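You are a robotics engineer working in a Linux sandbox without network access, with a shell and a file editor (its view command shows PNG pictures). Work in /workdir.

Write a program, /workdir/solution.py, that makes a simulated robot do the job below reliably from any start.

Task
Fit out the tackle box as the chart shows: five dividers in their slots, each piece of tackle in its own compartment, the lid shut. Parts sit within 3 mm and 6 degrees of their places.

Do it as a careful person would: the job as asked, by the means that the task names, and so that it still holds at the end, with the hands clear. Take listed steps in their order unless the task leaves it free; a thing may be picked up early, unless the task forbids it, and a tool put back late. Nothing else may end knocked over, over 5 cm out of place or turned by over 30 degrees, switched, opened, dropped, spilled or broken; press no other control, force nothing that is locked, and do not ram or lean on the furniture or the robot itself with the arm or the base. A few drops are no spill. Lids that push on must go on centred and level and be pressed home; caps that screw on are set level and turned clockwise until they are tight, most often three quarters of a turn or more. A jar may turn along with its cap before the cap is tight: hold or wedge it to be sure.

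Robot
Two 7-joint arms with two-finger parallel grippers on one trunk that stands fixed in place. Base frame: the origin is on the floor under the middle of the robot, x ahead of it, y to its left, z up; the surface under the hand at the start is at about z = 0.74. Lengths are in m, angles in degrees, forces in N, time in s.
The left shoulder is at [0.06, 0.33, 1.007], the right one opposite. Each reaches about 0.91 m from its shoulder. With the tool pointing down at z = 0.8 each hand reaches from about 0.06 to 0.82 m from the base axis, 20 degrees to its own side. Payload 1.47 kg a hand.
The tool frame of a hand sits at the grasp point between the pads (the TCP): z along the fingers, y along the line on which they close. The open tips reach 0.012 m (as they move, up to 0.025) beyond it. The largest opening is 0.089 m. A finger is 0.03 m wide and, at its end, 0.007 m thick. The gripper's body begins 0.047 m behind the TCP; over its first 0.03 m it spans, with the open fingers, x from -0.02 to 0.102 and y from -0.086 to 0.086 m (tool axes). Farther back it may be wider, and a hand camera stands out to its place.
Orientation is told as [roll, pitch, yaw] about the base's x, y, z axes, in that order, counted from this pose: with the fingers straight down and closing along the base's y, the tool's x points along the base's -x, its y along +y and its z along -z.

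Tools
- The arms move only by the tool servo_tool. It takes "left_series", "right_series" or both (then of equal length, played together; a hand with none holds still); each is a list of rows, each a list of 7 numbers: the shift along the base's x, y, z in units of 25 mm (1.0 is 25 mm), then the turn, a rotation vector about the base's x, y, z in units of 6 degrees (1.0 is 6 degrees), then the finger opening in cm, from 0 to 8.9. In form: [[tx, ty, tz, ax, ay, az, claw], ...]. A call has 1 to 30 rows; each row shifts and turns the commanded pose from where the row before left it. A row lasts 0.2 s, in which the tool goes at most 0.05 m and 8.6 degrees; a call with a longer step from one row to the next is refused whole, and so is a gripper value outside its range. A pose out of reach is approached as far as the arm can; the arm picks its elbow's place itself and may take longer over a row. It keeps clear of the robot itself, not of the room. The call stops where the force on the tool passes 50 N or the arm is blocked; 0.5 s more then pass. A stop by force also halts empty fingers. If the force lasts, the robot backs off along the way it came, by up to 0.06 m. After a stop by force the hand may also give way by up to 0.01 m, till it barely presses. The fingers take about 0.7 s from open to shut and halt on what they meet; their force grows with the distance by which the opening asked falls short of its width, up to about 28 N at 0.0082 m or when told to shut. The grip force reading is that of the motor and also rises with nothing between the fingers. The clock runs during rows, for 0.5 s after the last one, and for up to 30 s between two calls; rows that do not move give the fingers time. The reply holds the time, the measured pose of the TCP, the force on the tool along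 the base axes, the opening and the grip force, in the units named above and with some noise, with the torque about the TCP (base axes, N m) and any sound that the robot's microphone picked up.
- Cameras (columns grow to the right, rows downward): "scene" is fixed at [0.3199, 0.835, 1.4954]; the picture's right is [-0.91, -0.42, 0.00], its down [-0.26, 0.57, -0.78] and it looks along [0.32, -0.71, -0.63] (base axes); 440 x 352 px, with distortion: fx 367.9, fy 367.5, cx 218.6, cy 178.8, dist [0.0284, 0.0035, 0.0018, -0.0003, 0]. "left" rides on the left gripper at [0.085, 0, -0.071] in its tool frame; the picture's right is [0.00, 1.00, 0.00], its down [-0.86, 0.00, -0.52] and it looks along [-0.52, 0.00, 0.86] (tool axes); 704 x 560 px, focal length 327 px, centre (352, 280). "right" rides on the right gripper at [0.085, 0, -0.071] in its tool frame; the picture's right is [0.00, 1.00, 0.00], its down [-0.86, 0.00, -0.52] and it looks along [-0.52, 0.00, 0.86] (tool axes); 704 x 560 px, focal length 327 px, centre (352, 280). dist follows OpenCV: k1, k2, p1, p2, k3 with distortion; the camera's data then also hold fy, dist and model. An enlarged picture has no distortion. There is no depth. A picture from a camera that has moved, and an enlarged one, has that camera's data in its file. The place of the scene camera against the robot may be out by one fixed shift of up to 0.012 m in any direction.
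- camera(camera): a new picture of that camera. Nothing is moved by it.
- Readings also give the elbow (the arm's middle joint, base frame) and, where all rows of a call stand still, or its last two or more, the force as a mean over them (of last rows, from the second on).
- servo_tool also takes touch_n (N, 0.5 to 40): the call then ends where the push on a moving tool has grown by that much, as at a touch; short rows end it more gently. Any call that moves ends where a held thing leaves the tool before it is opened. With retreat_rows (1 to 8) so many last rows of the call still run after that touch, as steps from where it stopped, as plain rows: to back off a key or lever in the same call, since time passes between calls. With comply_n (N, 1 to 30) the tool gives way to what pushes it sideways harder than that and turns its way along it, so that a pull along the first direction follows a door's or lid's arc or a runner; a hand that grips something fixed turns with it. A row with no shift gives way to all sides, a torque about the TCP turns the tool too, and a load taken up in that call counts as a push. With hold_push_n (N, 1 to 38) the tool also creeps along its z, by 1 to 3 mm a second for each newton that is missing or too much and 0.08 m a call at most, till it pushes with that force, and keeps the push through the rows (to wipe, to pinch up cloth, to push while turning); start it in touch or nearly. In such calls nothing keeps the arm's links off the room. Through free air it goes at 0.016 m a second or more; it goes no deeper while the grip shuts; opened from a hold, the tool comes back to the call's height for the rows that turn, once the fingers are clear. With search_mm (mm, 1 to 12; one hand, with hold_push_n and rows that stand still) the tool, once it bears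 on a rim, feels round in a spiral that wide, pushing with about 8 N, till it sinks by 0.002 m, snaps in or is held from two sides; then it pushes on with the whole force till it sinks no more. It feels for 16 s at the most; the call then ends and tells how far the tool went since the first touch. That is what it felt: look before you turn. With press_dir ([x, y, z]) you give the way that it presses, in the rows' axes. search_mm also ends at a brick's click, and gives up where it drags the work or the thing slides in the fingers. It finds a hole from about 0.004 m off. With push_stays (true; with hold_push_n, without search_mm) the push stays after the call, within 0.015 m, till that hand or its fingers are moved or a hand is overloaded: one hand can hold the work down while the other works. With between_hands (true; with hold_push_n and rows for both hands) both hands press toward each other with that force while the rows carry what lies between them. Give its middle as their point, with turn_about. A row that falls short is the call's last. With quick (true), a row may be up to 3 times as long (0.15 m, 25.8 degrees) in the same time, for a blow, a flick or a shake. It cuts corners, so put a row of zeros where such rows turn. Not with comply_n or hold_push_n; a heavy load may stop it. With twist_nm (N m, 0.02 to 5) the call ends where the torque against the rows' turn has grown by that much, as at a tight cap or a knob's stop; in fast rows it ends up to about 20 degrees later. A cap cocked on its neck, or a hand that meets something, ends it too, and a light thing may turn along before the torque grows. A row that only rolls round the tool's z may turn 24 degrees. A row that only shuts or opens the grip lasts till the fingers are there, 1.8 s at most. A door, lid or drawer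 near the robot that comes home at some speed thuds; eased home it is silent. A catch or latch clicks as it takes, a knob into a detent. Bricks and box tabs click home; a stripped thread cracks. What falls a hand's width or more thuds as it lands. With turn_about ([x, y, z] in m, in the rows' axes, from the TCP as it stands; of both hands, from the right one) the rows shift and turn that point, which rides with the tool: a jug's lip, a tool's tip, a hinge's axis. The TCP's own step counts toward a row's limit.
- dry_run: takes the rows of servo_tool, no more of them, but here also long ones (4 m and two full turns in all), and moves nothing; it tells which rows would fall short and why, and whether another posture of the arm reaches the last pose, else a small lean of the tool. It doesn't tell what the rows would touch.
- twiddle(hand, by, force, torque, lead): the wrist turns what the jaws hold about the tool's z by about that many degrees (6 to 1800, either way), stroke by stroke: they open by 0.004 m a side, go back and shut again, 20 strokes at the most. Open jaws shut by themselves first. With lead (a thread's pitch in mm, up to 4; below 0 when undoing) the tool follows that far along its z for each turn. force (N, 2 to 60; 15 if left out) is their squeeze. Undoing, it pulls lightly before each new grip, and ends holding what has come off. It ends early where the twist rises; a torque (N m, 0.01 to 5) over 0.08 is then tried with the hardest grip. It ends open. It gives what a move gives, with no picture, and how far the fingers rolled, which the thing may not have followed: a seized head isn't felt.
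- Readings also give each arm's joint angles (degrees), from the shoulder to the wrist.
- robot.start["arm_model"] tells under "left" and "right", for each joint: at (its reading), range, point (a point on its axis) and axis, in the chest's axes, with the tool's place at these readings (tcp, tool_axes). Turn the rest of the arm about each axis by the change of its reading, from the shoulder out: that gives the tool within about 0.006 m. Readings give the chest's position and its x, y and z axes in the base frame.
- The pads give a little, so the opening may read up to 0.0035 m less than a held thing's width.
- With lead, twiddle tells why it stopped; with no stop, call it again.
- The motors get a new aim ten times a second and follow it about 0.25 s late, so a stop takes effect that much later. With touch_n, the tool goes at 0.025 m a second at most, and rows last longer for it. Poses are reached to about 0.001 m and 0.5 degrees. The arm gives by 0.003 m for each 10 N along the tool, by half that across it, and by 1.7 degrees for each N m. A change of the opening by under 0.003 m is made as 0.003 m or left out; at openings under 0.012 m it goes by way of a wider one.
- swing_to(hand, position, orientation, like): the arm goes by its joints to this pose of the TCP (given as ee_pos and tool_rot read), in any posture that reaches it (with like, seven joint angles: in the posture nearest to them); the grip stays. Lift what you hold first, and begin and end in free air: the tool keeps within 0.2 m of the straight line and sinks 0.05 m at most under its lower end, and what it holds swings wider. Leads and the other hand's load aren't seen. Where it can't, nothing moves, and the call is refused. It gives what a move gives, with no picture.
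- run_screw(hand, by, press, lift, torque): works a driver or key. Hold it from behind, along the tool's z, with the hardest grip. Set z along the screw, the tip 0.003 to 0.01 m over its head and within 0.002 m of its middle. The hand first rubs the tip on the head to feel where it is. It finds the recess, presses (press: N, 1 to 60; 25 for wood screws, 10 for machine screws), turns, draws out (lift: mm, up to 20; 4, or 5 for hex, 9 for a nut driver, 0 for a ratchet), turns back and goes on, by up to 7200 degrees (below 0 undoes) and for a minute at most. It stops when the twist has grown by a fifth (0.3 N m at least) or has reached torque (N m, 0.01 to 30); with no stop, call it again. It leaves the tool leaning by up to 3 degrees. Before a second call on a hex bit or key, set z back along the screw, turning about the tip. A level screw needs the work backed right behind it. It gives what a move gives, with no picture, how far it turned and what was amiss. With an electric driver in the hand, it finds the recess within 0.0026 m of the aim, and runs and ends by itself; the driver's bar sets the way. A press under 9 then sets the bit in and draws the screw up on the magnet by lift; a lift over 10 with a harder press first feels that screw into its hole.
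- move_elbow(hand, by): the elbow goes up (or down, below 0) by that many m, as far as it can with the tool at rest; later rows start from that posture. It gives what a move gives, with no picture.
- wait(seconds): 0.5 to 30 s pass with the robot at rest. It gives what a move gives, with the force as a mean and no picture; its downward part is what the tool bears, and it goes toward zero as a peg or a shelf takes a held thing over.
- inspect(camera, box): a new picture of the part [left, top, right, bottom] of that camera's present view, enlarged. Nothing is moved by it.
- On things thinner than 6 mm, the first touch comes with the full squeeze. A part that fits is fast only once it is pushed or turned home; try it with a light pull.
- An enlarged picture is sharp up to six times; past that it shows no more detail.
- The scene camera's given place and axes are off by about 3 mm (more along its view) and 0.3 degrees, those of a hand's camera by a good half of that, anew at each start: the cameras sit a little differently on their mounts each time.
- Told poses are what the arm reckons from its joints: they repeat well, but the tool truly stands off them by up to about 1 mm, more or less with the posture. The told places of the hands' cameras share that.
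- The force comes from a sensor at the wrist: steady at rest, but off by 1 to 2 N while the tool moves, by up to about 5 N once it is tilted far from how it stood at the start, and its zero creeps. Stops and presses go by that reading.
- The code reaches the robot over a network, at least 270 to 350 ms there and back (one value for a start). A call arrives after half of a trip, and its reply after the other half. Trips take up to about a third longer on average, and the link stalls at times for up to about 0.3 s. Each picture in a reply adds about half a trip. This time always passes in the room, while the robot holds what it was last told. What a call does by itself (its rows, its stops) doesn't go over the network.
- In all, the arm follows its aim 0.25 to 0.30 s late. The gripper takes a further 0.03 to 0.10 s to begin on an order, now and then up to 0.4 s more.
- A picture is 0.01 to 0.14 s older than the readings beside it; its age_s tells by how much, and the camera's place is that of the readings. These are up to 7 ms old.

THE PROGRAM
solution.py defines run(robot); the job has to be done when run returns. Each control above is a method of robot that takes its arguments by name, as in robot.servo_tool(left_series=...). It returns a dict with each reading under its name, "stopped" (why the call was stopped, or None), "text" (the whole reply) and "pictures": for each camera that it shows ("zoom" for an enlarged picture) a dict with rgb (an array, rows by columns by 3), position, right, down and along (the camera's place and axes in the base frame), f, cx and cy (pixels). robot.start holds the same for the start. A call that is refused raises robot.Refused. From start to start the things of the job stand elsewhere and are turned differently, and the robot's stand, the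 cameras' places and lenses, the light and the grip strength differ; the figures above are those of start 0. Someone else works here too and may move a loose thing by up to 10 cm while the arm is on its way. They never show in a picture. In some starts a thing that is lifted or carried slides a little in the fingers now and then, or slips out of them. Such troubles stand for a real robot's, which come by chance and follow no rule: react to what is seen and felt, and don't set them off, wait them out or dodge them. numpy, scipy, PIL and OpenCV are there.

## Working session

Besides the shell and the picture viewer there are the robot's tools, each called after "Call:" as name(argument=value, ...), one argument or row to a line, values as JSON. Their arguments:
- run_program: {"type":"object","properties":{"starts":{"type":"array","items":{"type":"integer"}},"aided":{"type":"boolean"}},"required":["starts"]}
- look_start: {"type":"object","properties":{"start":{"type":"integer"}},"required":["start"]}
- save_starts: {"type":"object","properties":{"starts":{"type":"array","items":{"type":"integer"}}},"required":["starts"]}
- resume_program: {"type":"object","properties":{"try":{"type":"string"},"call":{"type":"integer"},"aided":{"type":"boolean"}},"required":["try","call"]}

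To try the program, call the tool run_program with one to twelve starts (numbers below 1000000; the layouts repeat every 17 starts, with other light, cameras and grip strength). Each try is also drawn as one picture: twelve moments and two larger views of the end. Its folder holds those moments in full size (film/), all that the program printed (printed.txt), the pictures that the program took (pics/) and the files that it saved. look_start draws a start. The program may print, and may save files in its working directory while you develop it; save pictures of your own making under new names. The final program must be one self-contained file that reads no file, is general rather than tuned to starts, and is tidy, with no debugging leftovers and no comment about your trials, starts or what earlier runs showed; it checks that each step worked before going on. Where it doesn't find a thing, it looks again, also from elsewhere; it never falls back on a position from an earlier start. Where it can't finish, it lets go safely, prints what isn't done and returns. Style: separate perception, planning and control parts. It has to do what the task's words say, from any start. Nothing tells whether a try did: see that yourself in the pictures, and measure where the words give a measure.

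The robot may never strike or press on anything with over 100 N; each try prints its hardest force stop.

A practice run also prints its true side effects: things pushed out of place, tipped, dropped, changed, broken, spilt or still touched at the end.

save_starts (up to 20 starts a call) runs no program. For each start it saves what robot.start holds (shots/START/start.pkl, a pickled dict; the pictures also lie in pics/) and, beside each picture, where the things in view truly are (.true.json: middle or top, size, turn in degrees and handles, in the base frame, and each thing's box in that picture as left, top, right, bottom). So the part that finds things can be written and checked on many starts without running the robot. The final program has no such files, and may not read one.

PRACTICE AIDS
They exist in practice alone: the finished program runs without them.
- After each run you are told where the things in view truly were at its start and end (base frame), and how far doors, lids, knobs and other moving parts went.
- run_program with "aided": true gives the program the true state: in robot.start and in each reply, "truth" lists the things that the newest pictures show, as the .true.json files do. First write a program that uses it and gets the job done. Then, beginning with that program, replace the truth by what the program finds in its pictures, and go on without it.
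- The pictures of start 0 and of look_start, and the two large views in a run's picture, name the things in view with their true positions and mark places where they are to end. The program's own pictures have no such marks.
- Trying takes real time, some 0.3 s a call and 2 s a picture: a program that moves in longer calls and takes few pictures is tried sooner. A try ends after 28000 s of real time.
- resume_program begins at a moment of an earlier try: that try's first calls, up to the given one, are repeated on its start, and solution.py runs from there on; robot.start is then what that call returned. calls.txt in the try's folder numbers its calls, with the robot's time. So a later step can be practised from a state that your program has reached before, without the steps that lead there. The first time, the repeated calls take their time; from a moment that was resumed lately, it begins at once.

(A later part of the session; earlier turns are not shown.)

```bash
                return True
        return False

    def shut_lid(self):
        """Takes the lid's tab between the open fingers, leads it over and eases it down."""
        scene = self.scene
        options = sorted(((cost, hand.side, way) for hand in (self.rig.left, self.rig.right)
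                          for cost, way in plan_lid_ways(hand.reach, scene.box, scene.lid)), key=lambda one: one[:2])
        for _, side, way in options[:12]:
            hand = getattr(self.rig, side)
            entry = way[0][0] @ Pose(np.array([0, 0, -0.05]))
            if hand.can_reach(hand.reach.within(entry.raised(0.03)), *(pose for pose, _ in way[::4]), way[-1][0]):
                break
        else:
            raise Setback("the lid is out of reach")
        self.mover.post(hand.other, (90, 75, 60))
        self.mover.travel(hand, entry, way[0][1])
        before = scene.box
        self.scout.watch(hand, None, None)
        if scene.box.apart(before)[0] > 0.008:
            raise Setback("the box has moved")
        poses, gaps = [scene.box @ before.inverse() @ pose for pose, _ in way], [gap for _, gap in way]
        stopped = hand.move(poses[0], step=0.006, touch_n=4) or hand.play(poses[1:], gaps[1:], touch_n=10)
        if stopped:
            hand.grip(hand.gap + 0.01)
        hand.move(hand.pose @ Pose(np.array([0, 0, -0.05])), step=0.01)
E
cat > src/l_moves.py <<'E'

def is_alike(tool, other):
    shift, angle = tool.apart(other)
    return shift < 0.012 and angle < 12


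def hover_pose(tool, load, height):
    """The tool pose raised until both its fingers and its load are that high over the rim."""
    lowest = min((tool @ load.pose).apply(load.kind.points)[:, 2].min(),
                 tool.apply(_hand_points(round(load.width * 1000))[0])[:, 2].min())
    return tool.raised(max(RIM_Z + height - lowest, 0.002))


def tilted_entry(seated, load, box):
    """Tool poses that lead a divider into its slot.

    It fits its lane too closely to go straight in. One corner dips in first, well clear of the front wall, and is
    brought up against that wall; then the divider is turned upright and goes down.
    """
    divider, back, hinge = seated @ load.pose, box.R[:, 0], box.R[:, 1]
    corner = divider.p - DIVIDER.half[0] * back - DIVIDER.half[2] * UP

    def pose(inward, height, tilt):
        return seated.turned_about(corner, -tilt * hinge).shifted(inward * back + (box.p[2] + height - corner[2]) * UP)

    stages = [pose(0.0018, 0.005, 8), pose(0.0018, -0.003, 8), pose(-0.0009, -0.0035, 8), pose(-0.0012, -0.004, 0),
              pose(-0.0005, -0.009, 0)]
    return [stage for stage in stages for _ in range(2)] + [seated.shifted(-0.0005 * back)]


def plan_shoves(reach, thing, obstacles, bare):
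    """Pairs of poses, best first, between which the shut fingers push a thing to where it can be gripped."""
    kind, near = thing.kind, nearby(obstacles, thing.pose.p, 0.3)
    points, waist = thing.pose.apply(kind.points), thing.pose.apply([kind.waist, 0, 0])
    low, top = points[:, 2].min(), points[:, 2].max()
    upper = points[points[:, 2] > low + 0.002]
    first = thing.pose.yaw + 90 if kind.form == "long" else 0
    ways = (0, 180, 25, -25, 155, 205) if kind.form == "long" else range(0, 360, 30)
    options = []
    for way, length in product(ways, (0.02, 0.035, 0.05)):
        along = spin(first + way)[:, 0]
        moved = replace(thing, pose=thing.pose.shifted(along * length))
        if (any(clearance(upper + along * part, near) < 0 for part in np.arange(0.005, length + 0.01, 0.005))
                or not any(np.linalg.norm((spot - moved.pose.p)[:2]) < room + 0.03 for spot, room in bare)):
            continue
        ease = next(plan_grasps(reach, moved, near), None)
        if ease is None:
            continue
        for yaw, pitch, roll in product(range(0, 360, 90), *[(0, -12, 12, -24, 24, -36, 36)] * 2):
            tool = tool_pose(waist + 0.025 * UP, first + way + yaw, pitch, roll)
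            options.append((ease[0] + 100 * length + abs(wrap(way, 180)) / 10 + reach.strain(tool), tool, along, length))

    def work_out(tool, along, length):
        fingers = tool.apply(_hand_points(0)[0])
        for height in np.arange(low + 0.003, top - 0.0025, 0.001):
            lowered = fingers + (height - fingers[:, 2].min()) * UP
            front = lowered[lowered[:, 2] < top]
            front = front[front @ along > (front @ along).max() - 0.002].mean(0)
            shift = (waist - front) * [1, 1, 0] + (lowered[0] - fingers[0])
            start = next((tool.shifted(shift - back * along) for back in np.arange(0, 0.05, 0.001)
                          if finger_clearance(tool.shifted(shift - back * along), 0.0, [thing]) > 0.004), None)
            path = [start.shifted(along * part) for part in np.linspace(0, length + 0.004, 5)] + [start.raised(0.03)]
            if all(finger_clearance(pose, 0.0, near) > 0.001 and body_clearance(pose, 0.0, near) > 0.006 for pose in path):
                return 300 * (height - low), (start, path[-2])
        return None

    return (result for _, result in in_order([option for option in options if option[0] < 40], work_out))


def fork_pose(box, angle, lean, side_lean, yaw, gap, offset):
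    """The tool pose with the lid's tab between the fingers, offset from their middle toward the far finger.

    The fingers close across the hinge. They lean forward, toward the box, and sideways about their closing line.
    """
    axes = box.R @ turn([0, -lean, 0]) @ turn([side_lean, 0, 0]) @ spin(yaw) @ FINGERS_DOWN
    far, forward = box.R @ turn([0, -lean, 0]) @ [1, 0, 0], box.R @ turn([0, -lean, 0]) @ -UP
    tips = np.array([[side * 0.015, 0, tip_reach(gap)] for side in (-1, 1)]) @ axes.T
    leading = tips[np.argmax(tips @ forward)] * min(abs(side_lean) / 20, 0.6) + tips.mean(0) * max(
        1 - abs(side_lean) / 20, 0.4)
    depth = np.interp(angle, (15, 60), (0.009, 0.013)) - ((tips - leading) @ forward).max()
    tab = lid_frame(box, angle).apply([-TAB_END, 0, 0.0015])
    return Pose(tab + depth * forward - offset * far - leading, axes)


def plan_lid_ways(reach, box, angle):
    """Costs and lists of (tool pose, opening) that lead the lid from an angle to shut.

    The far finger draws the lid past the upright; from there on it rests on the near finger.
    """
    angles = [angle, *np.arange(angle, 12, -2.5), *np.arange(12, -2.5, -1.5)]
    for first, last, side, yaw in product((10, 20, 30, 40), (55, 42), (0, 15, 30), (-90, 90)):
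        way = []
        for number, now in enumerate(angles):
            lean = np.interp(now, (10, 80, 110), (last, max(first - 10, 15), first))
            gap = np.interp(now, (88, 118), (0.018, 0.085 if first > 15 else 0.06))
            offset = np.interp(now, (66, 76), (-1, 1)) * (gap / 2 - 0.003) - (0.01 if number == 0 else 0)
            way.append((fork_pose(box, now, lean, -side * reach.sign, yaw, gap, offset), gap))
        if hand_clearance(*way[0], lid_blocks(box, angle)) > 0.003:
            strains = [reach.strain(pose) - (angle_between(pose.R[:, 2], -UP) / 12) ** 2 for pose, _ in way[::5]]
            if max(strains) < np.inf:
                yield max(strains) + first / 6 + side / 6 + (55 - last) / 6, way
E
cat > src/q_job.py <<'E'

# ======================================================================================================================
# The job
# ======================================================================================================================

class Job:
    """The steps of the task in their order, each tried again after a setback."""

    def __init__(self, robot):
        self.rig = Rig(robot)
        self.scene = Scene()
        self.mover = Mover(self.rig, self.scene)
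        self.scout = Scout(self.mover)
        self.handler = Handler(self.scout)

    def persist(self, step, *arguments, tries=10):
        """Repeats a step until it tells that its aim is met."""
        self.handler.failed.clear()
        for attempt in range(tries):
            try:
                if step(*arguments, attempt):
                    return True
            except Setback as setback:
                print(f"Setback: {setback}.")
                self.free_hands()
        return False

    def free_hands(self):
        """Sets down whatever the hands still hold, and notes where a lost thing should be looked for."""
        for hand in (self.rig.left, self.rig.right):
            load = hand.load
            if load is not None and hand.holds(load.width):
                try:
                    self.handler.put_on_table(hand, table_rests(self.scene, load.kind, hand.pose.p, any_way_up=True))
                except Setback as setback:
                    print(f"Setback: {setback}.")
            if hand.load is not None and not hand.holds(load.width):
                hand.load = None
                self.scene.note(None, Sighting(load.kind, (hand.pose @ load.pose).at_height(BOARD_Z), 0.0))

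    def get_ready(self, attempt):
        self.scout.find_box()
        self.scout.calibrate(self.rig.left)
        self.scout.read_chart()
        self.scout.survey(self.rig.left, [DIVIDER])
        self.scout.calibrate(self.rig.right)
        self.scout.survey(self.rig.right, TACKLE)
        return True

    def bring(self, thing, rests_in, bearings):
        """Brings a thing to its place in the box and gives the hand that did it and the thing's pose there.

        Where that can't be done in one go, the thing is moved to where it can, and None is given.
        """
        scene, handler = self.scene, self.handler
        hands = sorted((self.rig.left, self.rig.right),
                       key=lambda hand: np.linalg.norm(thing.pose.p - hand.reach.shoulder))
        if not thing.views:
            thing = self.scout.inspect(hands[0], thing)
        for hand in hands:
            plan = handler.choose(hand, thing, rests_in(scene.box))
            if plan:
                self.mover.post(hand.other, bearings)
                handler.pick(hand, thing, plan[0])
                self.mover.post(hand.other, bearings)
                return hand, handler.put_in_box(hand, rests_in)
        for hand in hands:
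            plan = handler.choose(hand, thing, table_rests(scene, thing.kind, thing.pose.p, thing))
            if plan:
                handler.pick(hand, thing, plan[0])
                handler.put_on_table(hand, [plan[1].rest])
                return None
        if not any(handler.shove(hand, thing) for hand in hands):
            handler.failed.clear()
            scene.note(thing, replace(thing, views=()))
            raise Setback(f"no way to take the {thing.kind.name} was found")
        return None

    def fit_divider(self, slot, attempt):
        scene = self.scene
        self.scout.search(DIVIDER)
        thing = min(scene.loose_of(DIVIDER), key=lambda one: (abs(one.pose.R[2, 1]) > 0.5, one.pose.apart(scene.box)[0]))
        done = self.bring(thing, lambda box: slot_rests(box, *slot), (90, 75, 60))
        if done:
            hand, _ = done
            hand.grip(WIDE_OPEN)
            views = self.scout.watch(hand, None, None)
            if is_seated(views, divider_seat(scene.box, *slot), scene.screens()):
                scene.seated.add(slot)
            else:
                raise Setback("the divider isn't seen in its slot")
        return slot in scene.seated

    def pack(self, kind, attempt):
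        scene, cell = self.scene, self.scene.chart.compartments[kind]
        self.scout.search(kind)
        done = self.bring(scene.loose_of(kind)[0], lambda box: compartment_rests(box, cell, kind, attempt > 5),
                          (60, 72, 50, 85))
        if done:
            hand, pose = done
            local = scene.box.inverse() @ pose
            views = self.scout.views_of_box(hand, scene.box.apply(cell.middle))
            seen = sight_in_box(views, kind, scene.box @ local, scene.screens())
            if seen and lies_in(seen, scene.box, cell):
                scene.packed.add(kind)
            else:
                scene.note(None, seen and replace(seen, views=()))
                raise Setback(f"the {kind.name} isn't seen in its compartment")
        return kind in scene.packed

    def shut(self, attempt):
        self.look_at_lid()
        if self.scene.lid > 2:
            self.handler.shut_lid()
            self.look_at_lid()
        return self.scene.lid <= 2

    def look_at_lid(self):
        for hand in (self.rig.left, self.rig.right):
            self.mover.post(hand, (60, 72, 50, 85, 90, 75))
        views = [self.scout.check_box(hand)[0] for hand in (self.rig.left, self.rig.right)]
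        angle = lid_angle(views, self.scene.box)
        if angle is None:
            raise Setback("the lid's tab isn't in sight")
        self.scene.lid = angle

    def do(self):
        scene = self.scene
        if not self.persist(self.get_ready, tries=3):
            return
        for slot in sorted(scene.chart.slots, key=lambda slot: -slot[1]):
            self.persist(self.fit_divider, slot)
        for kind in TACKLE:
            self.persist(self.pack, kind)
        if not self.undone()[:-1]:
            self.persist(self.shut, tries=4)

    def undone(self):
        scene = self.scene
        if scene.chart is None:
            return ["all of the job"]
        return ([f"the divider in lane {lane + 1}, slot {slot}" for lane, slot in scene.chart.slots
                 if (lane, slot) not in scene.seated]
                + [f"the {kind.name}" for kind in TACKLE if kind not in scene.packed]
                + (["the lid"] if scene.lid > 2 else []))

    def finish(self):
        self.free_hands()
        for hand in (self.rig.left, self.rig.right):
            try:
                self.mover.park(hand)
            except Setback as setback:
                print(f"Setback: {setback}.")
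        undone = self.undone()
        print(f"Not done: {'; '.join(undone)}." if undone else "The tackle box is fitted out and shut.")


def run(robot):
    job = Job(robot)
    try:
        job.do()
    finally:
        job.finish()
E
python - <<'E'
s=open('src/e_things.py').read()
s=s.replace("    match: float\n","    match: float\n    views: tuple = ()\n",1)
s=s.replace("return Sighting(kind, pose(values), match(views, kind, pose(values), blocks))","return Sighting(kind, pose(values), match(views, kind, pose(values), blocks), tuple(views))")
s=s.replace('''PLAN_CELL = 0.003
''','''def sight_again(views, thing, blocks):
    """The best sighting in the views of a thing that was seen before, or None."""
    kind, slack = thing.kind, slack_of(thing.kind, views)
    found = [fit_thing(views, kind, thing.pose, slack, blocks)]
    if kind is not DIVIDER or found[0].match < 0.7:
        found += [one for one in search_thing(views, kind, blocks) if one.pose.apart(thing.pose)[0] < 0.2]
    best = max(found, key=lambda one: one.match)
    return (label_up(views, best) if kind is TUB else best) if best.match > 0.55 else None


LYING_SLACK = np.array([20, 20, 0.05, 0.1, 0.1, 20])


def settle(views, thing, levels, blocks):
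    """The sighting refined by knowing that a thing lies on one of the levels, and flat where it looks nearly so."""
    kind, pose = thing.kind, thing.pose
    if kind.form == "long":
        pitch = np.degrees(np.arcsin(-pose.R[2, 0]))
        pose = level_pose(*pose.p, pose.yaw) @ Pose(R=turn([0, pitch if abs(pitch) > 4 or kind is FLOAT else 0, 0]))
    else:
        upward = max((sign * axis for axis in pose.R.T[2 if kind.form == "round" else 0:] for sign in (-1, 1)),
                     key=lambda axis: axis[2])
        if angle_between(upward, UP) < (30 if kind is SINKER else 12):
            pose = pose.turned(swing(upward, UP))
    lowest = pose.apply(kind.points)[:, 2].min()
    level = min(levels, key=lambda z: abs(z + 0.001 - lowest))
    if abs(level + 0.001 - lowest) > 0.0045:
        return thing
    return fit_lying(views, kind, kind.resting(pose, level), blocks)


def fit_lying(views, kind, pose, blocks):
    """The sighting near a pose whose height and tilt are known."""
    return fit_thing(views, kind, pose, LYING_SLACK, blocks, (0.004,), np.eye(3))


def is_gone(views, thing, blocks):
    """Whether the views show the place of an earlier sighting without the thing."""
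    facing = [view for view in views if view.faces(thing.pose.p, 0.0)]
    coloured, _, shown = sum((overlap(view, thing.kind, thing.pose, blocks) for view in facing), np.zeros(3))
    return thing.match == 0 or (shown > 0.6 and coloured < 0.3 * thing.kind.coloured * shown)


def distinct(things):
    """The sightings without those that repeat an earlier one."""
    return [thing for number, thing in enumerate(things)
            if all(thing.pose.apart(earlier.pose)[0] > 0.025 for earlier in things[:number])]


def racked_dividers(views, rack, blocks):
    """Sightings of the dividers that stand in the rack."""
    places = rack_places(rack)
    others = [[Block(other, DIVIDER.half) for other in places if other is not place] for place in places]
    return [fit_thing(views, DIVIDER, place, np.array([4, 1, 0.05, 0.1, 0.1, 1]), [*blocks, *hiding], (0.006, 0.003))
            for place, hiding in zip(places, others)]


def is_seated(views, seat, blocks):
    """Whether the views show a divider right down in a seat."""
    seen = fit_thing(views, DIVIDER, seat, np.array([1, 2, 4, 3, 3, 3]), blocks, (0.006, 0.003))
    shift, angle = seen.pose.apart(seat)
    return seen.match > 0.4 and shift < 0.0025 and angle < 5


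def sight_in_box(views, kind, expected, blocks):
    """The best sighting of a thing that was let go over its place in the box, or None."""
    guesses = postures(kind, expected.p, 0)[1:] if kind.form == "round" else []
    found = [fit_thing(views, kind, guess, slack_of(kind, views), blocks)
             for guess in (expected, expected.raised(BOX_HEIGHT - WALL), *guesses)]
    if found[0].match < 0.7:
        found += search_thing(views, kind, blocks)
    best = max(found, key=lambda one: one.match + 0.03 * (one is found[0]))
    return best if best.match > 0.4 else None


def lid_angle(views, box):
    """How far the lid stands open, by where its tab shows; None if it doesn't."""
    tab = grid(np.linspace(-TAB_END + 0.002, -LID_LENGTH - 0.002, 4), np.linspace(-0.017, 0.017, 9), [0.002])
    angles = np.arange(0, 131.0)
    points = np.array([lid_frame(box, angle).apply(tab) for angle in angles])
    shares = [view.sample(view.colour(*DIVIDER.colour), points).mean(1) for view in views]
    score = np.mean(shares, 0)
    return float(angles[score > score.max() - 0.05].mean()) if score.max() > 0.3 else None


PLAN_CELL = 0.003
''')
s=s.replace('''reaches=(0.012, 0.004)):
    """The pose near a guess whose outline fits the views; slack is how far off the guess may be, in mm and degrees."""
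    def pose(v):
        return guess @ Pose(v[:3] / 1000, turn(v[3:]))
''','''reaches=(0.012, 0.004), axes=None):
    """The sighting near a guess whose outline fits the views.

    slack tells how far off the guess may be, in mm along and degrees about the axes (the guess's own if none are given).
    """
    axes = guess.R if axes is None else axes

    def pose(v):
        return guess.turned(axes @ v[3:]).shifted(axes @ v[:3] / 1000)
''')
open('src/e_things.py','w').write(s)
s=open('src/n_scout.py').read()
s=s.replace("seen = fit_thing([*thing.views[-2:], view], thing.kind, thing.pose, LYING_SLACK, screens, (0.004,))","seen = fit_lying([*thing.views[-2:], view], thing.kind, thing.pose, screens)")
s=s.replace('''        if kind is DIVIDER and scene.rack:''','''        found = [replace(thing, views=()) for thing in found]
        if kind is DIVIDER and scene.rack:''')
s=s.replace("found = racked_dividers(views, scene.rack, scene.screens()) + found","found = [replace(thing, views=thing.views[-1:])\n                     for thing in racked_dividers(views, scene.rack, scene.screens())] + found")
s=s.replace("slack = np.concatenate([8 - 7.3 * closing, 1.5 + 8.5 * closing])\n","").replace("        closing = np.abs(load.pose.R[1])\n        ","").replace("seen = fit_thing(views, load.kind, tool @ load.pose, slack, self.scene.screens(), (0.012, 0.005, 0.0025))","seen = fit_thing(views, load.kind, tool @ load.pose, np.array([8, 0.7, 8, 1.5, 10, 1.5]), self.scene.screens(),\n                         (0.012, 0.005, 0.0025), tool.R)")
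open('src/n_scout.py','w').write(s)
s=open('src/d_box.py').read()
s=s.replace('''def calibrate_mount(''','''def follow_box(view, last):
    """The box's pose in a view, looked for first where it was last; None if it isn't seen."""
    return (fit_box(view, last) or fit_box(view, search_box(view, last.p, 0.015, last.yaw + np.arange(-4, 5, 2.0)))
            or find_box(view))


def rims_agree(views, box):
    return all((np.abs(rim_misfit(view, box, *measure_rim(view, box, 0.001))) < 0.5).sum() >= 20 for view in views)


def calibrate_mount(''')
open('src/d_box.py','w').write(s)
s=open('src/k_scene.py').read()
s=s.replace("    box: Pose\n","    box: Pose = None\n")
s=s.replace('''        """What may hide a thing from a camera."""
''','''        """What may hide a thing from a camera."""
        if self.box is None:
            return []
''').replace("+ rib_blocks(self.box) + (board_blocks","+ (rib_blocks(self.box) if self.box else [])\n                + (board_blocks")
s=s.replace('''    def obstacles(self''','''    def screens_for(self, thing):
        return self.screens() + [Block(other.pose, DIVIDER.half) for other in self.loose_of(DIVIDER) if other is not thing]

    def levels(self, thing):
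        """The heights on which a thing may lie where it is."""
        inside = (np.abs(self.box.local(thing.pose.p)[:2]) < BOX_HALF).all()
        return (FLOOR_Z, RIM_Z) if inside else (TABLE_Z, BOARD_Z)

    def is_seated(self, thing):
        return any(thing.pose.apart(divider_seat(self.box, *slot))[0] < 0.012 for slot in self.seated
                   if thing.kind is DIVIDER)

    def obstacles(self''')
a=s.index('def plan_transfers'); b=s.index('    def work_out(pose, tool, rest)')
s=s[:a]+'''def tool_turns(reach, thing):
    """The orientations in which the tool may take a thing: each one's cost, the thing's pose and a rough tool pose."""
    for (line, pose), pitch in product(closing_lines(thing), (0, -8, 8, -16, 16, -24, 24, -34, 34, -45, 45)):
        along = turn(line * pitch) @ most_downward(line)
        tool = Pose(pose.p - 0.02 * along, np.column_stack([cross(line, along), line, along]))
        cost = reach.strain(tool.raised(0.02)) + (abs(line[2]) * 6) ** 2 / 2
        if cost < COST_LIMIT:
            yield cost, pose, tool


def plan_grasps(reach, thing, obstacles):
    """The easy grasps of a thing, best first, wherever it is to go."""
    options = sorted(tool_turns(reach, thing), key=lambda option: option[0])[:16]
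    return in_order(options, lambda pose, tool: grasp_at(thing.kind, pose, tool.R, obstacles))


def plan_transfers(reach, thing, rests, obstacles):
    """The pairs of a grasp and a release, best first, that bring a thing to one of the rests."""
    kind, options, grasps = thing.kind, [], {}
    near = nearby(obstacles, thing.pose.p, 0.25)
    for cost, pose, tool in tool_turns(reach, thing):
        held = tool.inverse() @ pose
        options += [(cost + rest_cost(reach, held, rest), pose, tool, rest) for rest in rests
                    if cost + rest.cost < COST_LIMIT and rest.pose.R[2] @ held.R[2] < -0.6]

'''+s[b:]
s=s.replace("option[0] < limit]","option[0] < COST_LIMIT]").replace("def most_downward","COST_LIMIT = 45.0\n\n\ndef most_downward")
s+='''

def table_rests(scene, kind, start, apart_from=None, any_way_up=False):
    """Rests on free parts of the table, where both hands can best get at a thing; for dividers, in the rack."""
    obstacles, rests = scene.obstacles(apart_from)[1:], []
    if kind is DIVIDER and scene.rack:
        free = [place for place in rack_places(scene.rack)
                if all(other is apart_from or other.pose.apart(place)[0] > 0.03 for other in scene.loose)]
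        rests = [Rest(place @ Pose(R=turn([over, 0, 0]) @ spin(yaw)), 0.0, 0.004)
                 for place, over, yaw in product(free, (0, 180), (0, 180))]
        if not any_way_up:
            return rests
    ideal, needed, spots = scene.box.apply([-0.16, 0, 0]), kind.half.max() + 0.012, []
    for spot, room in sorted(scene.bare, key=lambda entry: np.linalg.norm(entry[0] - ideal)
                             + 0.4 * np.linalg.norm(entry[0] - start) - 2 * min(entry[1], 0.07)):
        if (room > needed and all(np.linalg.norm(spot - other) > 0.06 for other in spots)
                and clearance(spot + UP * np.array([[0.01], [0.06], [0.12]]), obstacles, 0.1) > needed + 0.03):
            spots.append(spot)
            if len(spots) == 3:
                break
    for (number, spot), yaw in product(enumerate(spots), range(0, 360, 45)):
        if kind.form == "long":
            head = scene.chart.compartments[kind].head
            turns = [(abs(wrap(yaw - 90 * head)) / 45 + (pitch / 4) ** 2 + abs(roll) / 5, turn([0, pitch, 0]) @ turn([roll, 0, 0]))
                     for pitch, roll in product((0, -10, 10, -20, 20), (0, -15, 15))]
        elif kind.form == "round":
            turns = [(cost, turn([0, side, 0])) for cost, side in ((0, 0), (12, 90), (12, 270), (0 if kind is SPOOL else 24, 180))]
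        else:
            turns = [(10, turn([side, 0, 0])) for side in (90, 270)]
        rests += [Rest(kind.resting(level_pose(*spot, scene.box.yaw + yaw) @ Pose(R=axes), TABLE_Z), cost + 2 * number, 0.012)
                  for cost, axes in turns]
    return rests


def lies_in(thing, box, cell):
    """Whether a thing lies down in a compartment."""
    points = box.local(thing.pose.apply(thing.kind.points)) - cell.middle
    return (np.abs(points[:, :2]) < cell.half + 0.005).all() and points[:, 2].max() < 0.003
'''
open('src/k_scene.py','w').write(s)
E
cat > dev/hooks.py <<'E'

# ---- dev hooks
import pickle as _pk, time as _tm, traceback as _tb
_S=dict(n=0,truth={},job=None,t0=_tm.time(),div=[],log=open('log.txt','w'))
_KEY={'minnow':'minnow','pencil':'pencil','crank':'crank','popper':'popper','sinker':'sinker','bead tub':'tub','float':'float','leader spool':'spool','divider':'yellow divider'}
def _log(*a):
    print('[%d %.0fs]'%(_S['n'],_S['job'].rig.readings['t'] if _S['job'] else 0),*a,file=_S['log'],flush=True)
_print=print
def print(*a,**k):
    if 'file' not in k: _print('[%d]'%_S['n'],*[str(x)[:150] for x in a]); _log('PRINT',*a)
    else: _print(*a,**k)
_call=Rig.call
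def _c(self,control,**a):
    _S['n']+=1
    r=_call(self,control,**a)
    if r.get('truth') and control in('camera','inspect'):
        _S['last']=r['truth']
    extra=[l[:200] for l in r['text'].split('\n') if control=='servo_tool' and not l.startswith(('left_','right_','chest','t:'))]
    if extra: _log('  reply',extra)
    if control=='dry_run' and 'fall short' in r['text']: _log('  dry',r['text'][:260].replace('\n',' '))
    return r
Rig.call=_c
_look=Hand.look
def _l(self,at=None,zoom=1.0):
    v=_look(self,at,zoom); sc=_S['job'].scene; v.n=_S['n']; v.truth=_S.get('last')
    if _S.get('keep',True):
        _pk.dump(dict(pic=dict(rgb=(v.rgb*self.white*255).round().astype(np.uint8),position=v.camera.p,right=v.camera.R[:,0],down=v.camera.R[:,1],along=v.camera.R[:,2],f=v.focal,cx=v.centre[0]+.5,cy=v.centre[1]+.5),white=self.white,hands=[(b.pose.p,b.pose.R,b.half) for b in v.hands],truth=v.truth,box=sc.box and (sc.box.p,sc.box.R),side=self.side,seated=set(sc.seated)),open('v%03d.pkl'%v.n,'wb'))
    return v
Hand.look=_l
def _tr(kind,p):
    c=[t for t in (_S.get('last') or []) if _KEY[kind.name] in t['name']]
    return min(c,key=lambda t:np.linalg.norm(np.array(t['centre'])-p)) if c else None
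def _err(kind,pose):
    t=_tr(kind,pose.p)
    if not t: return 'at %s'%pose.p.round(3)
    return 'err %s yaw %.0f tilt %.0f/%s'%(((pose.p-t['centre'])*1000).round(1),wrap(pose.yaw-t['yaw']-(90 if kind is DIVIDER else 180),180 if kind is DIVIDER else 360) if kind.form!='round' else 0,angle_between(pose.R[:,2],UP),t['tilt'])
def _wrap(cls,name,after=None,before=None):
    f=getattr(cls,name); static=isinstance(cls.__dict__[name],staticmethod)
    def g(*a,**k):
        if before: before(*a,**k)
        t=_tm.time(); r=f(*a,**k)
        if after: after(r,*a,**k)
        return r
    setattr(cls,name,staticmethod(g) if static else g)
def _t(p): return '%s y%.0f l%.0f'%(p.p.round(3),lean_and_yaw(p.R)[1],angle_between(p.R[:,2],-UP))
_wrap(Scout,'inspect',lambda r,s,h,t:_log('inspect',r.kind.name,'m%.2f'%r.match,_err(r.kind,r.pose),[v.n for v in r.views]))
_wrap(Scout,'confirm',lambda r,s,h,t:_log('confirm',t.kind.name,r and 'm%.2f %s'%(r.match,_err(r.kind,r.pose))))
_wrap(Scout,'in_hand',lambda r,s,h:_log('in_hand',r,_err(h.load.kind,h.pose@h.load.pose),'moved %.1fmm %.1fdeg'%(1000*_S['held'].apart(h.load.pose)[0],_S['held'].apart(h.load.pose)[1]),'gap',h.gap,'box',s.scene.box.p.round(4)),lambda s,h:_S.update(held=h.load.pose))
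_wrap(Scout,'survey',lambda r,s,h,k,w=False:_log('survey',h.side,[(t.kind.name[:3],round(t.match,2),t.pose.p.round(3).tolist()) for t in s.scene.loose if t.kind in k],'board',s.scene.board and s.scene.board.p.round(3),'rack',s.scene.rack and s.scene.rack.p.round(3),len(s.scene.bare)))
_wrap(Scout,'calibrate',lambda r,s,h:_log('cal',h.side,h.mount_error.p.round(4),turn_vector(h.mount_error.R).round(2),s.scene.box.p.round(4),round(s.scene.box.yaw,1)))
_wrap(Scout,'read_chart',lambda r,s:_log('chart',s.scene.chart.slots,[(c.lane,c.left,c.head) for c in s.scene.chart.compartments.values()],s.scene.chart.block.pose.p.round(3)))
_wrap(Handler,'choose',lambda r,s,h,t,re:_log('choose',h.side,t.kind.name,r and '%s open %.0f/%.0f -> %s drop %.0f'%(_t(r[0].tool),1000*r[0].opening,1000*r[0].width,_t(r[1].tool),1000*((r[1].tool@r[0].held).p[2]-r[1].rest.pose.p[2]))))
_wrap(Handler,'pick',lambda r,s,h,t,g:_log('picked gap',h.gap))
_wrap(Handler,'shove',lambda r,s,h,t:(_log('shove',r),print('shove',t.kind.name,r)))
_wrap(Handler,'put_on_table',lambda r,s,h,t:print('set down',s.scene.loose[-1].kind.name,s.scene.loose[-1].pose.p.round(3)))
_wrap(Handler,'let_go',None,lambda h,o:_log('let go',_t(h.pose),'F',h.reading('ft_force')))
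_wrap(Job,'look_at_lid',lambda r,s:_log('lid',s.scene.lid,[t.get('now') for t in _S.get('last') or [] if 'lid' in t['name']]))
def _wf(name,after):
    f=globals()[name]
    def g(*a,**k):
        r=f(*a,**k); after(r,*a,**k); return r
    globals()[name]=g
_wf('sight_in_box',lambda r,v,k,e,b:_log('in_box',k.name,r and 'm%.2f %s off %s'%(r.match,_err(k,r.pose),((r.pose.p-e.p)*1000).round(1)),[x.n for x in v]))
_wf('is_seated',lambda r,v,seat,b:_log('seated',r,_err(DIVIDER,seat),[x.n for x in v]))
def _verdict(job):
    T={}
    for cam in ('scene','left','right'):
        for t in job.rig.call('camera',camera=cam).get('truth') or []: T[t['name'],str(t['centre'])]=t
    T=list(T.values()); b=[t for t in T if t['name']=='tackle box']
    if not b: return
    box=level_pose(*b[0]['centre'][:2],RIM_Z,b[0]['yaw']+90); out=[]
    for k,c in job.scene.chart.compartments.items():
        for t in T:
            if _KEY[k.name] in t['name']:
                d=(box.local(t['centre'])-c.middle)*1000; out.append('%s %.0f,%.0f,%.0f%s t%d'%(k.name[:3],d[0],d[1],d[2]+33-1000*k.half[2],' y%d'%wrap(t['yaw']+180-box.yaw-90) if k.form=='long' else '',t['tilt']))
    _print('END',' | '.join(out),'lid',[t['now'] for t in T if 'lid' in t['name']])
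def run(robot):
    job=_S['job']=Job(robot)
    try:
        job.do()
    except Exception: _print(_tb.format_exc()[-900:])
    finally:
        job.finish()
        if job.scene.chart: _verdict(job)
        _print('calls',_S['n'],'t',job.rig.readings['t'],'real %.0f'%(_tm.time()-_S['t0']))
E
dev/build.sh dev/hooks.py; python -m pyflakes dev/lib.py 2>/dev/null; python -c "
import sys; sys.path.insert(0,'dev'); import lib"; sed -n '/def in_hand/,/return seen/p' src/n_scout.py
```

```text
    def in_hand(self, hand):
        """Measures the box, and how the thing sits between the fingers."""
        load, tool = hand.load, hand.pose
        views = self.watch(hand, (tool @ load.pose).p, 3.0 if load.kind is DIVIDER else 2.0)
        seen = fit_thing(views, load.kind, tool @ load.pose, np.array([8, 0.7, 8, 1.5, 10, 1.5]), self.scene.screens(),
                         (0.012, 0.005, 0.0025), tool.R)
        if seen.match > 0.5:
            hand.load = replace(load, pose=tool.inverse() @ seen.pose)
        return seen.match > 0.5
```

Call:
run_program(
  starts=[2],
  aided=true,
)

```text
start 2: the program ran to its end; ended at 1470 s after 856 calls; force stops 0; side effects: none; picture: runs/008_start2/film.png
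truly, at the start (base frame, m): tackle box middle [0.518, 0.013, 0.758], turned -85.0 degrees; yellow divider middle [0.523, 0.347, 0.767], turned -101.0 degrees; yellow divider middle [0.515, 0.308, 0.767], turned -101.0 degrees; yellow divider middle [0.508, 0.269, 0.767], turned -101.0 degrees; yellow divider middle [0.5, 0.23, 0.767], turned -101.0 degrees; yellow divider middle [0.492, 0.19, 0.767], turned -101.0 degrees; green minnow lure middle [0.434, -0.44, 0.748], turned 11.0 degrees; pink pencil lure middle [0.49, -0.235, 0.76], turned -90.0 degrees; orange crank lure middle [0.48, -0.354, 0.76], turned -90.0 degrees; red popper lure middle [0.379, -0.087, 0.748], turned -86.0 degrees; bell sinker middle [0.533, -0.355, 0.763], turned -90.0 degrees; purple bead tub middle [0.43, -0.183, 0.763], turned -149.0 degrees; white float middle [0.671, -0.182, 0.748], turned 26.0 degrees; blue leader spool middle [0.598, -0.442, 0.748], turned -54.0 degrees; tackle box lid middle [0.652, 0.025, 0.847], turned to 125.0 degrees (shut 0.0, open 125.0); divider board middle [0.508, 0.269, 0.75], turned -101.0 degrees
truly, at the end (base frame, m): tackle box middle [0.51, 0.013, 0.758], turned -86.0 degrees; yellow divider middle [0.525, 0.343, 0.767], turned -102.0 degrees; yellow divider middle [0.565, 0.016, 0.759], turned 93.0 degrees; yellow divider middle [0.458, -0.028, 0.759], turned 94.0 degrees; yellow divider middle [0.515, -0.062, 0.759], turned -87.0 degrees; yellow divider middle [0.483, 0.151, 0.741], turned 94.0 degrees; green minnow lure middle [0.493, -0.51, 0.748], turned -87.0 degrees; pink pencil lure middle [0.578, -0.038, 0.753], turned -88.0 degrees; orange crank lure middle [0.504, 0.088, 0.752], turned -115.0 degrees; red popper lure middle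 [0.512, 0.006, 0.752], turned -88.0 degrees; purple bead tub middle [0.451, 0.103, 0.755], turned -145.0 degrees; white float middle [0.455, 0.038, 0.752], turned -83.0 degrees; blue leader spool middle [0.46, -0.068, 0.752], turned -50.0 degrees; tackle board middle [0.515, -0.285, 0.75], turned -90.0 degrees; divider board middle [0.511, 0.265, 0.75], turned -102.0 degrees; chart middle [0.752, 0.372, 0.873], turned -91.0 degrees
truly, parts that move: tackle box lid turns from 0 (shut) to 125 (open) degrees: 125 at the start, 125 to 125 on the way, 125 at the end
dn't be lined up with its place.
[100] set down divider [0.492 0.19  0.776]
[136] Setback: the divider isn't seen in its slot.
[168] Setback: the divider didn't go in.
[172] set down divider [0.492 0.189 0.775]
[213] Setback: the divider didn't go in.
[217] set down divider [0.492 0.189 0.769]
[255] Setback: the divider didn't go in.
[259] set down divider [0.492 0.191 0.776]
[297] Setback: the divider didn't go in.
[301] set down divider [0.492 0.19  0.777]
[310] Setback: the divider has moved.
[319] Setback: the divider has moved.
[361] Setback: the divider didn't go in.
[365] set down divider [0.491 0.19  0.777]
[392] Setback: the divider has moved.
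[405] Setback: the divider has moved.
[405] Setback: the right hand can't get where it should.
[405] Setback: the right hand can't get where it should.
[405] Setback: the right hand can't get where it should.
[405] Setback: the right hand can't get where it should.
[405] Setback: the right hand can't get where it should.
[405] Setback: the right hand can't get where it should.
[405] Setback: the right hand can't get where it should.
[405] Setback: the right hand can't get where it should.
[405] Setback: the right hand can't get where it should.
[405] Setback: the right hand can't get where it should.
[405] Setback: the right hand can't get where it should.
[405] Setback: the right hand can't get where it should.
[405] Setback: the right hand can't get where it should.
[405] Setback: the right hand can't get where it should.
[405] Setback: the right hand can't get where it should.
[405] Setback: the right hand can't get where it should.
[405] Setback: the right hand can't get where it should.
[405] Setback: the right hand can't get where it should.
[430] set down minnow [ 0.494 -0.51   0.749]
[454] set down minnow [ 0.495 -0.51   0.749]
[478] set down minnow [ 0.495 -0.511  0.748]
[502] set down minnow [ 0.495 -0.51   0.749]
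[526] set down minnow [ 0.497 -0.51   0.761]
[550] set down minnow [ 0.495 -0.51   0.748]
[574] set down minnow [ 0.495 -0.51   0.748]
[598] set down minnow [ 0.495 -0.511  0.748]
[622] set down minnow [ 0.495 -0.509  0.749]
[646] set down minnow [ 0.494 -0.51   0.748]
[853] Not done: the divider in lane 1, slot 1; the divider in lane 1, slot 4; the divider in lane 2, slot 2; the minnow; the lid.
END min -107,-577,-3 y-1 t0 | pen 10,1,2 y-2 t43 | cra -1,-0,1 y-29 t0 | pop 2,12,1 y-2 t0 | sin 0,-1,0 t0 | bea 1,-0,1 t0 | flo 1,10,0 y3 t19 | lea -2,-2,1 t0 lid []
calls 856 t 1468.6 real 814
```

```bash
cd /workdir && ls && wc -l src/*.py dev/*.py && cat dev/build.sh && cat dev/hooks.py
```

```text
dev
pics
runs
shots
solution.py
src
start0
   125 src/a_head.py
   251 src/b_models.py
    82 src/c_view.py
   127 src/d_box.py
   309 src/e_things.py
   121 src/f_chart.py
    99 src/j_plan.py
   301 src/k_scene.py
   101 src/l_moves.py
   164 src/m_control.py
   206 src/n_scout.py
   146 src/p_handle.py
   163 src/q_job.py
    42 dev/ba0.py
    26 dev/base.py
    28 dev/colstat.py
    20 dev/data.py
    37 dev/e1.py
    13 dev/e2.py
    36 dev/e3.py
    43 dev/e4.py
    85 dev/hooks.py
  2195 dev/lib.py
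    13 dev/mont.py
    15 dev/t_box.py
    14 dev/t_chart.py
    22 dev/t_fit.py
    31 dev/t_plan.py
    16 dev/t_search.py
    14 dev/t_top.py
     8 dev/tile.py
     7 dev/tk.py
    16 dev/truth.py
    17 dev/util.py
    15 dev/vis.py
    36 dev/wb.py
  4944 total
#!/bin/bash
# build.sh [extra files]: library -> dev/lib.py ; library + extra -> solution.py
cd /workdir; cat src/*.py > dev/lib.py
if [ "$1" == "lib" ]; then exit; fi
cat src/*.py "$@" > solution.py

# ---- dev hooks
import pickle as _pk, time as _tm, traceback as _tb
_S=dict(n=0,truth={},job=None,t0=_tm.time(),div=[],log=open('log.txt','w'))
_KEY={'minnow':'minnow','pencil':'pencil','crank':'crank','popper':'popper','sinker':'sinker','bead tub':'tub','float':'float','leader spool':'spool','divider':'yellow divider'}
def _log(*a):
    print('[%d %.0fs]'%(_S['n'],_S['job'].rig.readings['t'] if _S['job'] else 0),*a,file=_S['log'],flush=True)
_print=print
def print(*a,**k):
    if 'file' not in k: _print('[%d]'%_S['n'],*[str(x)[:150] for x in a]); _log('PRINT',*a)
    else: _print(*a,**k)
_call=Rig.call
def _c(self,control,**a):
    _S['n']+=1
    r=_call(self,control,**a)
    if r.get('truth') and control in('camera','inspect'):
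        _S['last']=r['truth']
    extra=[l[:200] for l in r['text'].split('\n') if control=='servo_tool' and not l.startswith(('left_','right_','chest','t:'))]
    if extra: _log('  reply',extra)
    if control=='dry_run' and 'fall short' in r['text']: _log('  dry',r['text'][:260].replace('\n',' '))
    return r
Rig.call=_c
_look=Hand.look
def _l(self,at=None,zoom=1.0):
    v=_look(self,at,zoom); sc=_S['job'].scene; v.n=_S['n']; v.truth=_S.get('last')
    if _S.get('keep',True):
        _pk.dump(dict(pic=dict(rgb=(v.rgb*self.white*255).round().astype(np.uint8),position=v.camera.p,right=v.camera.R[:,0],down=v.camera.R[:,1],along=v.camera.R[:,2],f=v.focal,cx=v.centre[0]+.5,cy=v.centre[1]+.5),white=self.white,hands=[(b.pose.p,b.pose.R,b.half) for b in v.hands],truth=v.truth,box=sc.box and (sc.box.p,sc.box.R),side=self.side,seated=set(sc.seated)),open('v%03d.pkl'%v.n,'wb'))
    return v
Hand.look=_l
def _tr(kind,p):
    c=[t for t in (_S.get('last') or []) if _KEY[kind.name] in t['name']]
    return min(c,key=lambda t:np.linalg.norm(np.array(t['centre'])-p)) if c else None
def _err(kind,pose):
    t=_tr(kind,pose.p)
    if not t: return 'at %s'%pose.p.round(3)
    return 'err %s yaw %.0f tilt %.0f/%s'%(((pose.p-t['centre'])*1000).round(1),wrap(pose.yaw-t['yaw']-(90 if kind is DIVIDER else 180),180 if kind is DIVIDER else 360) if kind.form!='round' else 0,angle_between(pose.R[:,2],UP),t['tilt'])
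def _wrap(cls,name,after=None,before=None):
    f=getattr(cls,name); static=isinstance(cls.__dict__[name],staticmethod)
    def g(*a,**k):
        if before: before(*a,**k)
        t=_tm.time(); r=f(*a,**k)
        if after: after(r,*a,**k)
        return r
    setattr(cls,name,staticmethod(g) if static else g)
def _t(p): return '%s y%.0f l%.0f'%(p.p.round(3),lean_and_yaw(p.R)[1],angle_between(p.R[:,2],-UP))
_wrap(Scout,'inspect',lambda r,s,h,t:_log('inspect',r.kind.name,'m%.2f'%r.match,_err(r.kind,r.pose),[v.n for v in r.views]))
_wrap(Scout,'confirm',lambda r,s,h,t:_log('confirm',t.kind.name,r and 'm%.2f %s'%(r.match,_err(r.kind,r.pose))))
_wrap(Scout,'in_hand',lambda r,s,h:_log('in_hand',r,_err(h.load.kind,h.pose@h.load.pose),'moved %.1fmm %.1fdeg'%(1000*_S['held'].apart(h.load.pose)[0],_S['held'].apart(h.load.pose)[1]),'gap',h.gap,'box',s.scene.box.p.round(4)),lambda s,h:_S.update(held=h.load.pose))
_wrap(Scout,'survey',lambda r,s,h,k,w=False:_log('survey',h.side,[(t.kind.name[:3],round(t.match,2),t.pose.p.round(3).tolist()) for t in s.scene.loose if t.kind in k],'board',s.scene.board and s.scene.board.p.round(3),'rack',s.scene.rack and s.scene.rack.p.round(3),len(s.scene.bare)))
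_wrap(Scout,'calibrate',lambda r,s,h:_log('cal',h.side,h.mount_error.p.round(4),turn_vector(h.mount_error.R).round(2),s.scene.box.p.round(4),round(s.scene.box.yaw,1)))
_wrap(Scout,'read_chart',lambda r,s:_log('chart',s.scene.chart.slots,[(c.lane,c.left,c.head) for c in s.scene.chart.compartments.values()],s.scene.chart.block.pose.p.round(3)))
_wrap(Handler,'choose',lambda r,s,h,t,re:_log('choose',h.side,t.kind.name,r and '%s open %.0f/%.0f -> %s drop %.0f'%(_t(r[0].tool),1000*r[0].opening,1000*r[0].width,_t(r[1].tool),1000*((r[1].tool@r[0].held).p[2]-r[1].rest.pose.p[2]))))
_wrap(Handler,'pick',lambda r,s,h,t,g:_log('picked gap',h.gap))
_wrap(Handler,'shove',lambda r,s,h,t:(_log('shove',r),print('shove',t.kind.name,r)))
_wrap(Handler,'put_on_table',lambda r,s,h,t:print('set down',s.scene.loose[-1].kind.name,s.scene.loose[-1].pose.p.round(3)))
_wrap(Handler,'let_go',None,lambda h,o:_log('let go',_t(h.pose),'F',h.reading('ft_force')))
_wrap(Job,'look_at_lid',lambda r,s:_log('lid',s.scene.lid,[t.get('now') for t in _S.get('last') or [] if 'lid' in t['name']]))
def _wf(name,after):
    f=globals()[name]
    def g(*a,**k):
        r=f(*a,**k); after(r,*a,**k); return r
    globals()[name]=g
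_wf('sight_in_box',lambda r,v,k,e,b:_log('in_box',k.name,r and 'm%.2f %s off %s'%(r.match,_err(k,r.pose),((r.pose.p-e.p)*1000).round(1)),[x.n for x in v]))
_wf('is_seated',lambda r,v,seat,b:_log('seated',r,_err(DIVIDER,seat),[x.n for x in v]))
def _verdict(job):
    T={}
    for cam in ('scene','left','right'):
        for t in job.rig.call('camera',camera=cam).get('truth') or []: T[t['name'],str(t['centre'])]=t
    T=list(T.values()); b=[t for t in T if t['name']=='tackle box']
    if not b: return
    box=level_pose(*b[0]['centre'][:2],RIM_Z,b[0]['yaw']+90); out=[]
    for k,c in job.scene.chart.compartments.items():
        for t in T:
            if _KEY[k.name] in t['name']:
                d=(box.local(t['centre'])-c.middle)*1000; out.append('%s %.0f,%.0f,%.0f%s t%d'%(k.name[:3],d[0],d[1],d[2]+33-1000*k.half[2],' y%d'%wrap(t['yaw']+180-box.yaw-90) if k.form=='long' else '',t['tilt']))
    _print('END',' | '.join(out),'lid',[t['now'] for t in T if 'lid' in t['name']])
def run(robot):
    job=_S['job']=Job(robot)
    try:
        job.do()
    except Exception: _print(_tb.format_exc()[-900:])
    finally:
        job.finish()
        if job.scene.chart: _verdict(job)
        _print('calls',_S['n'],'t',job.rig.readings['t'],'real %.0f'%(_tm.time()-_S['t0']))
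```

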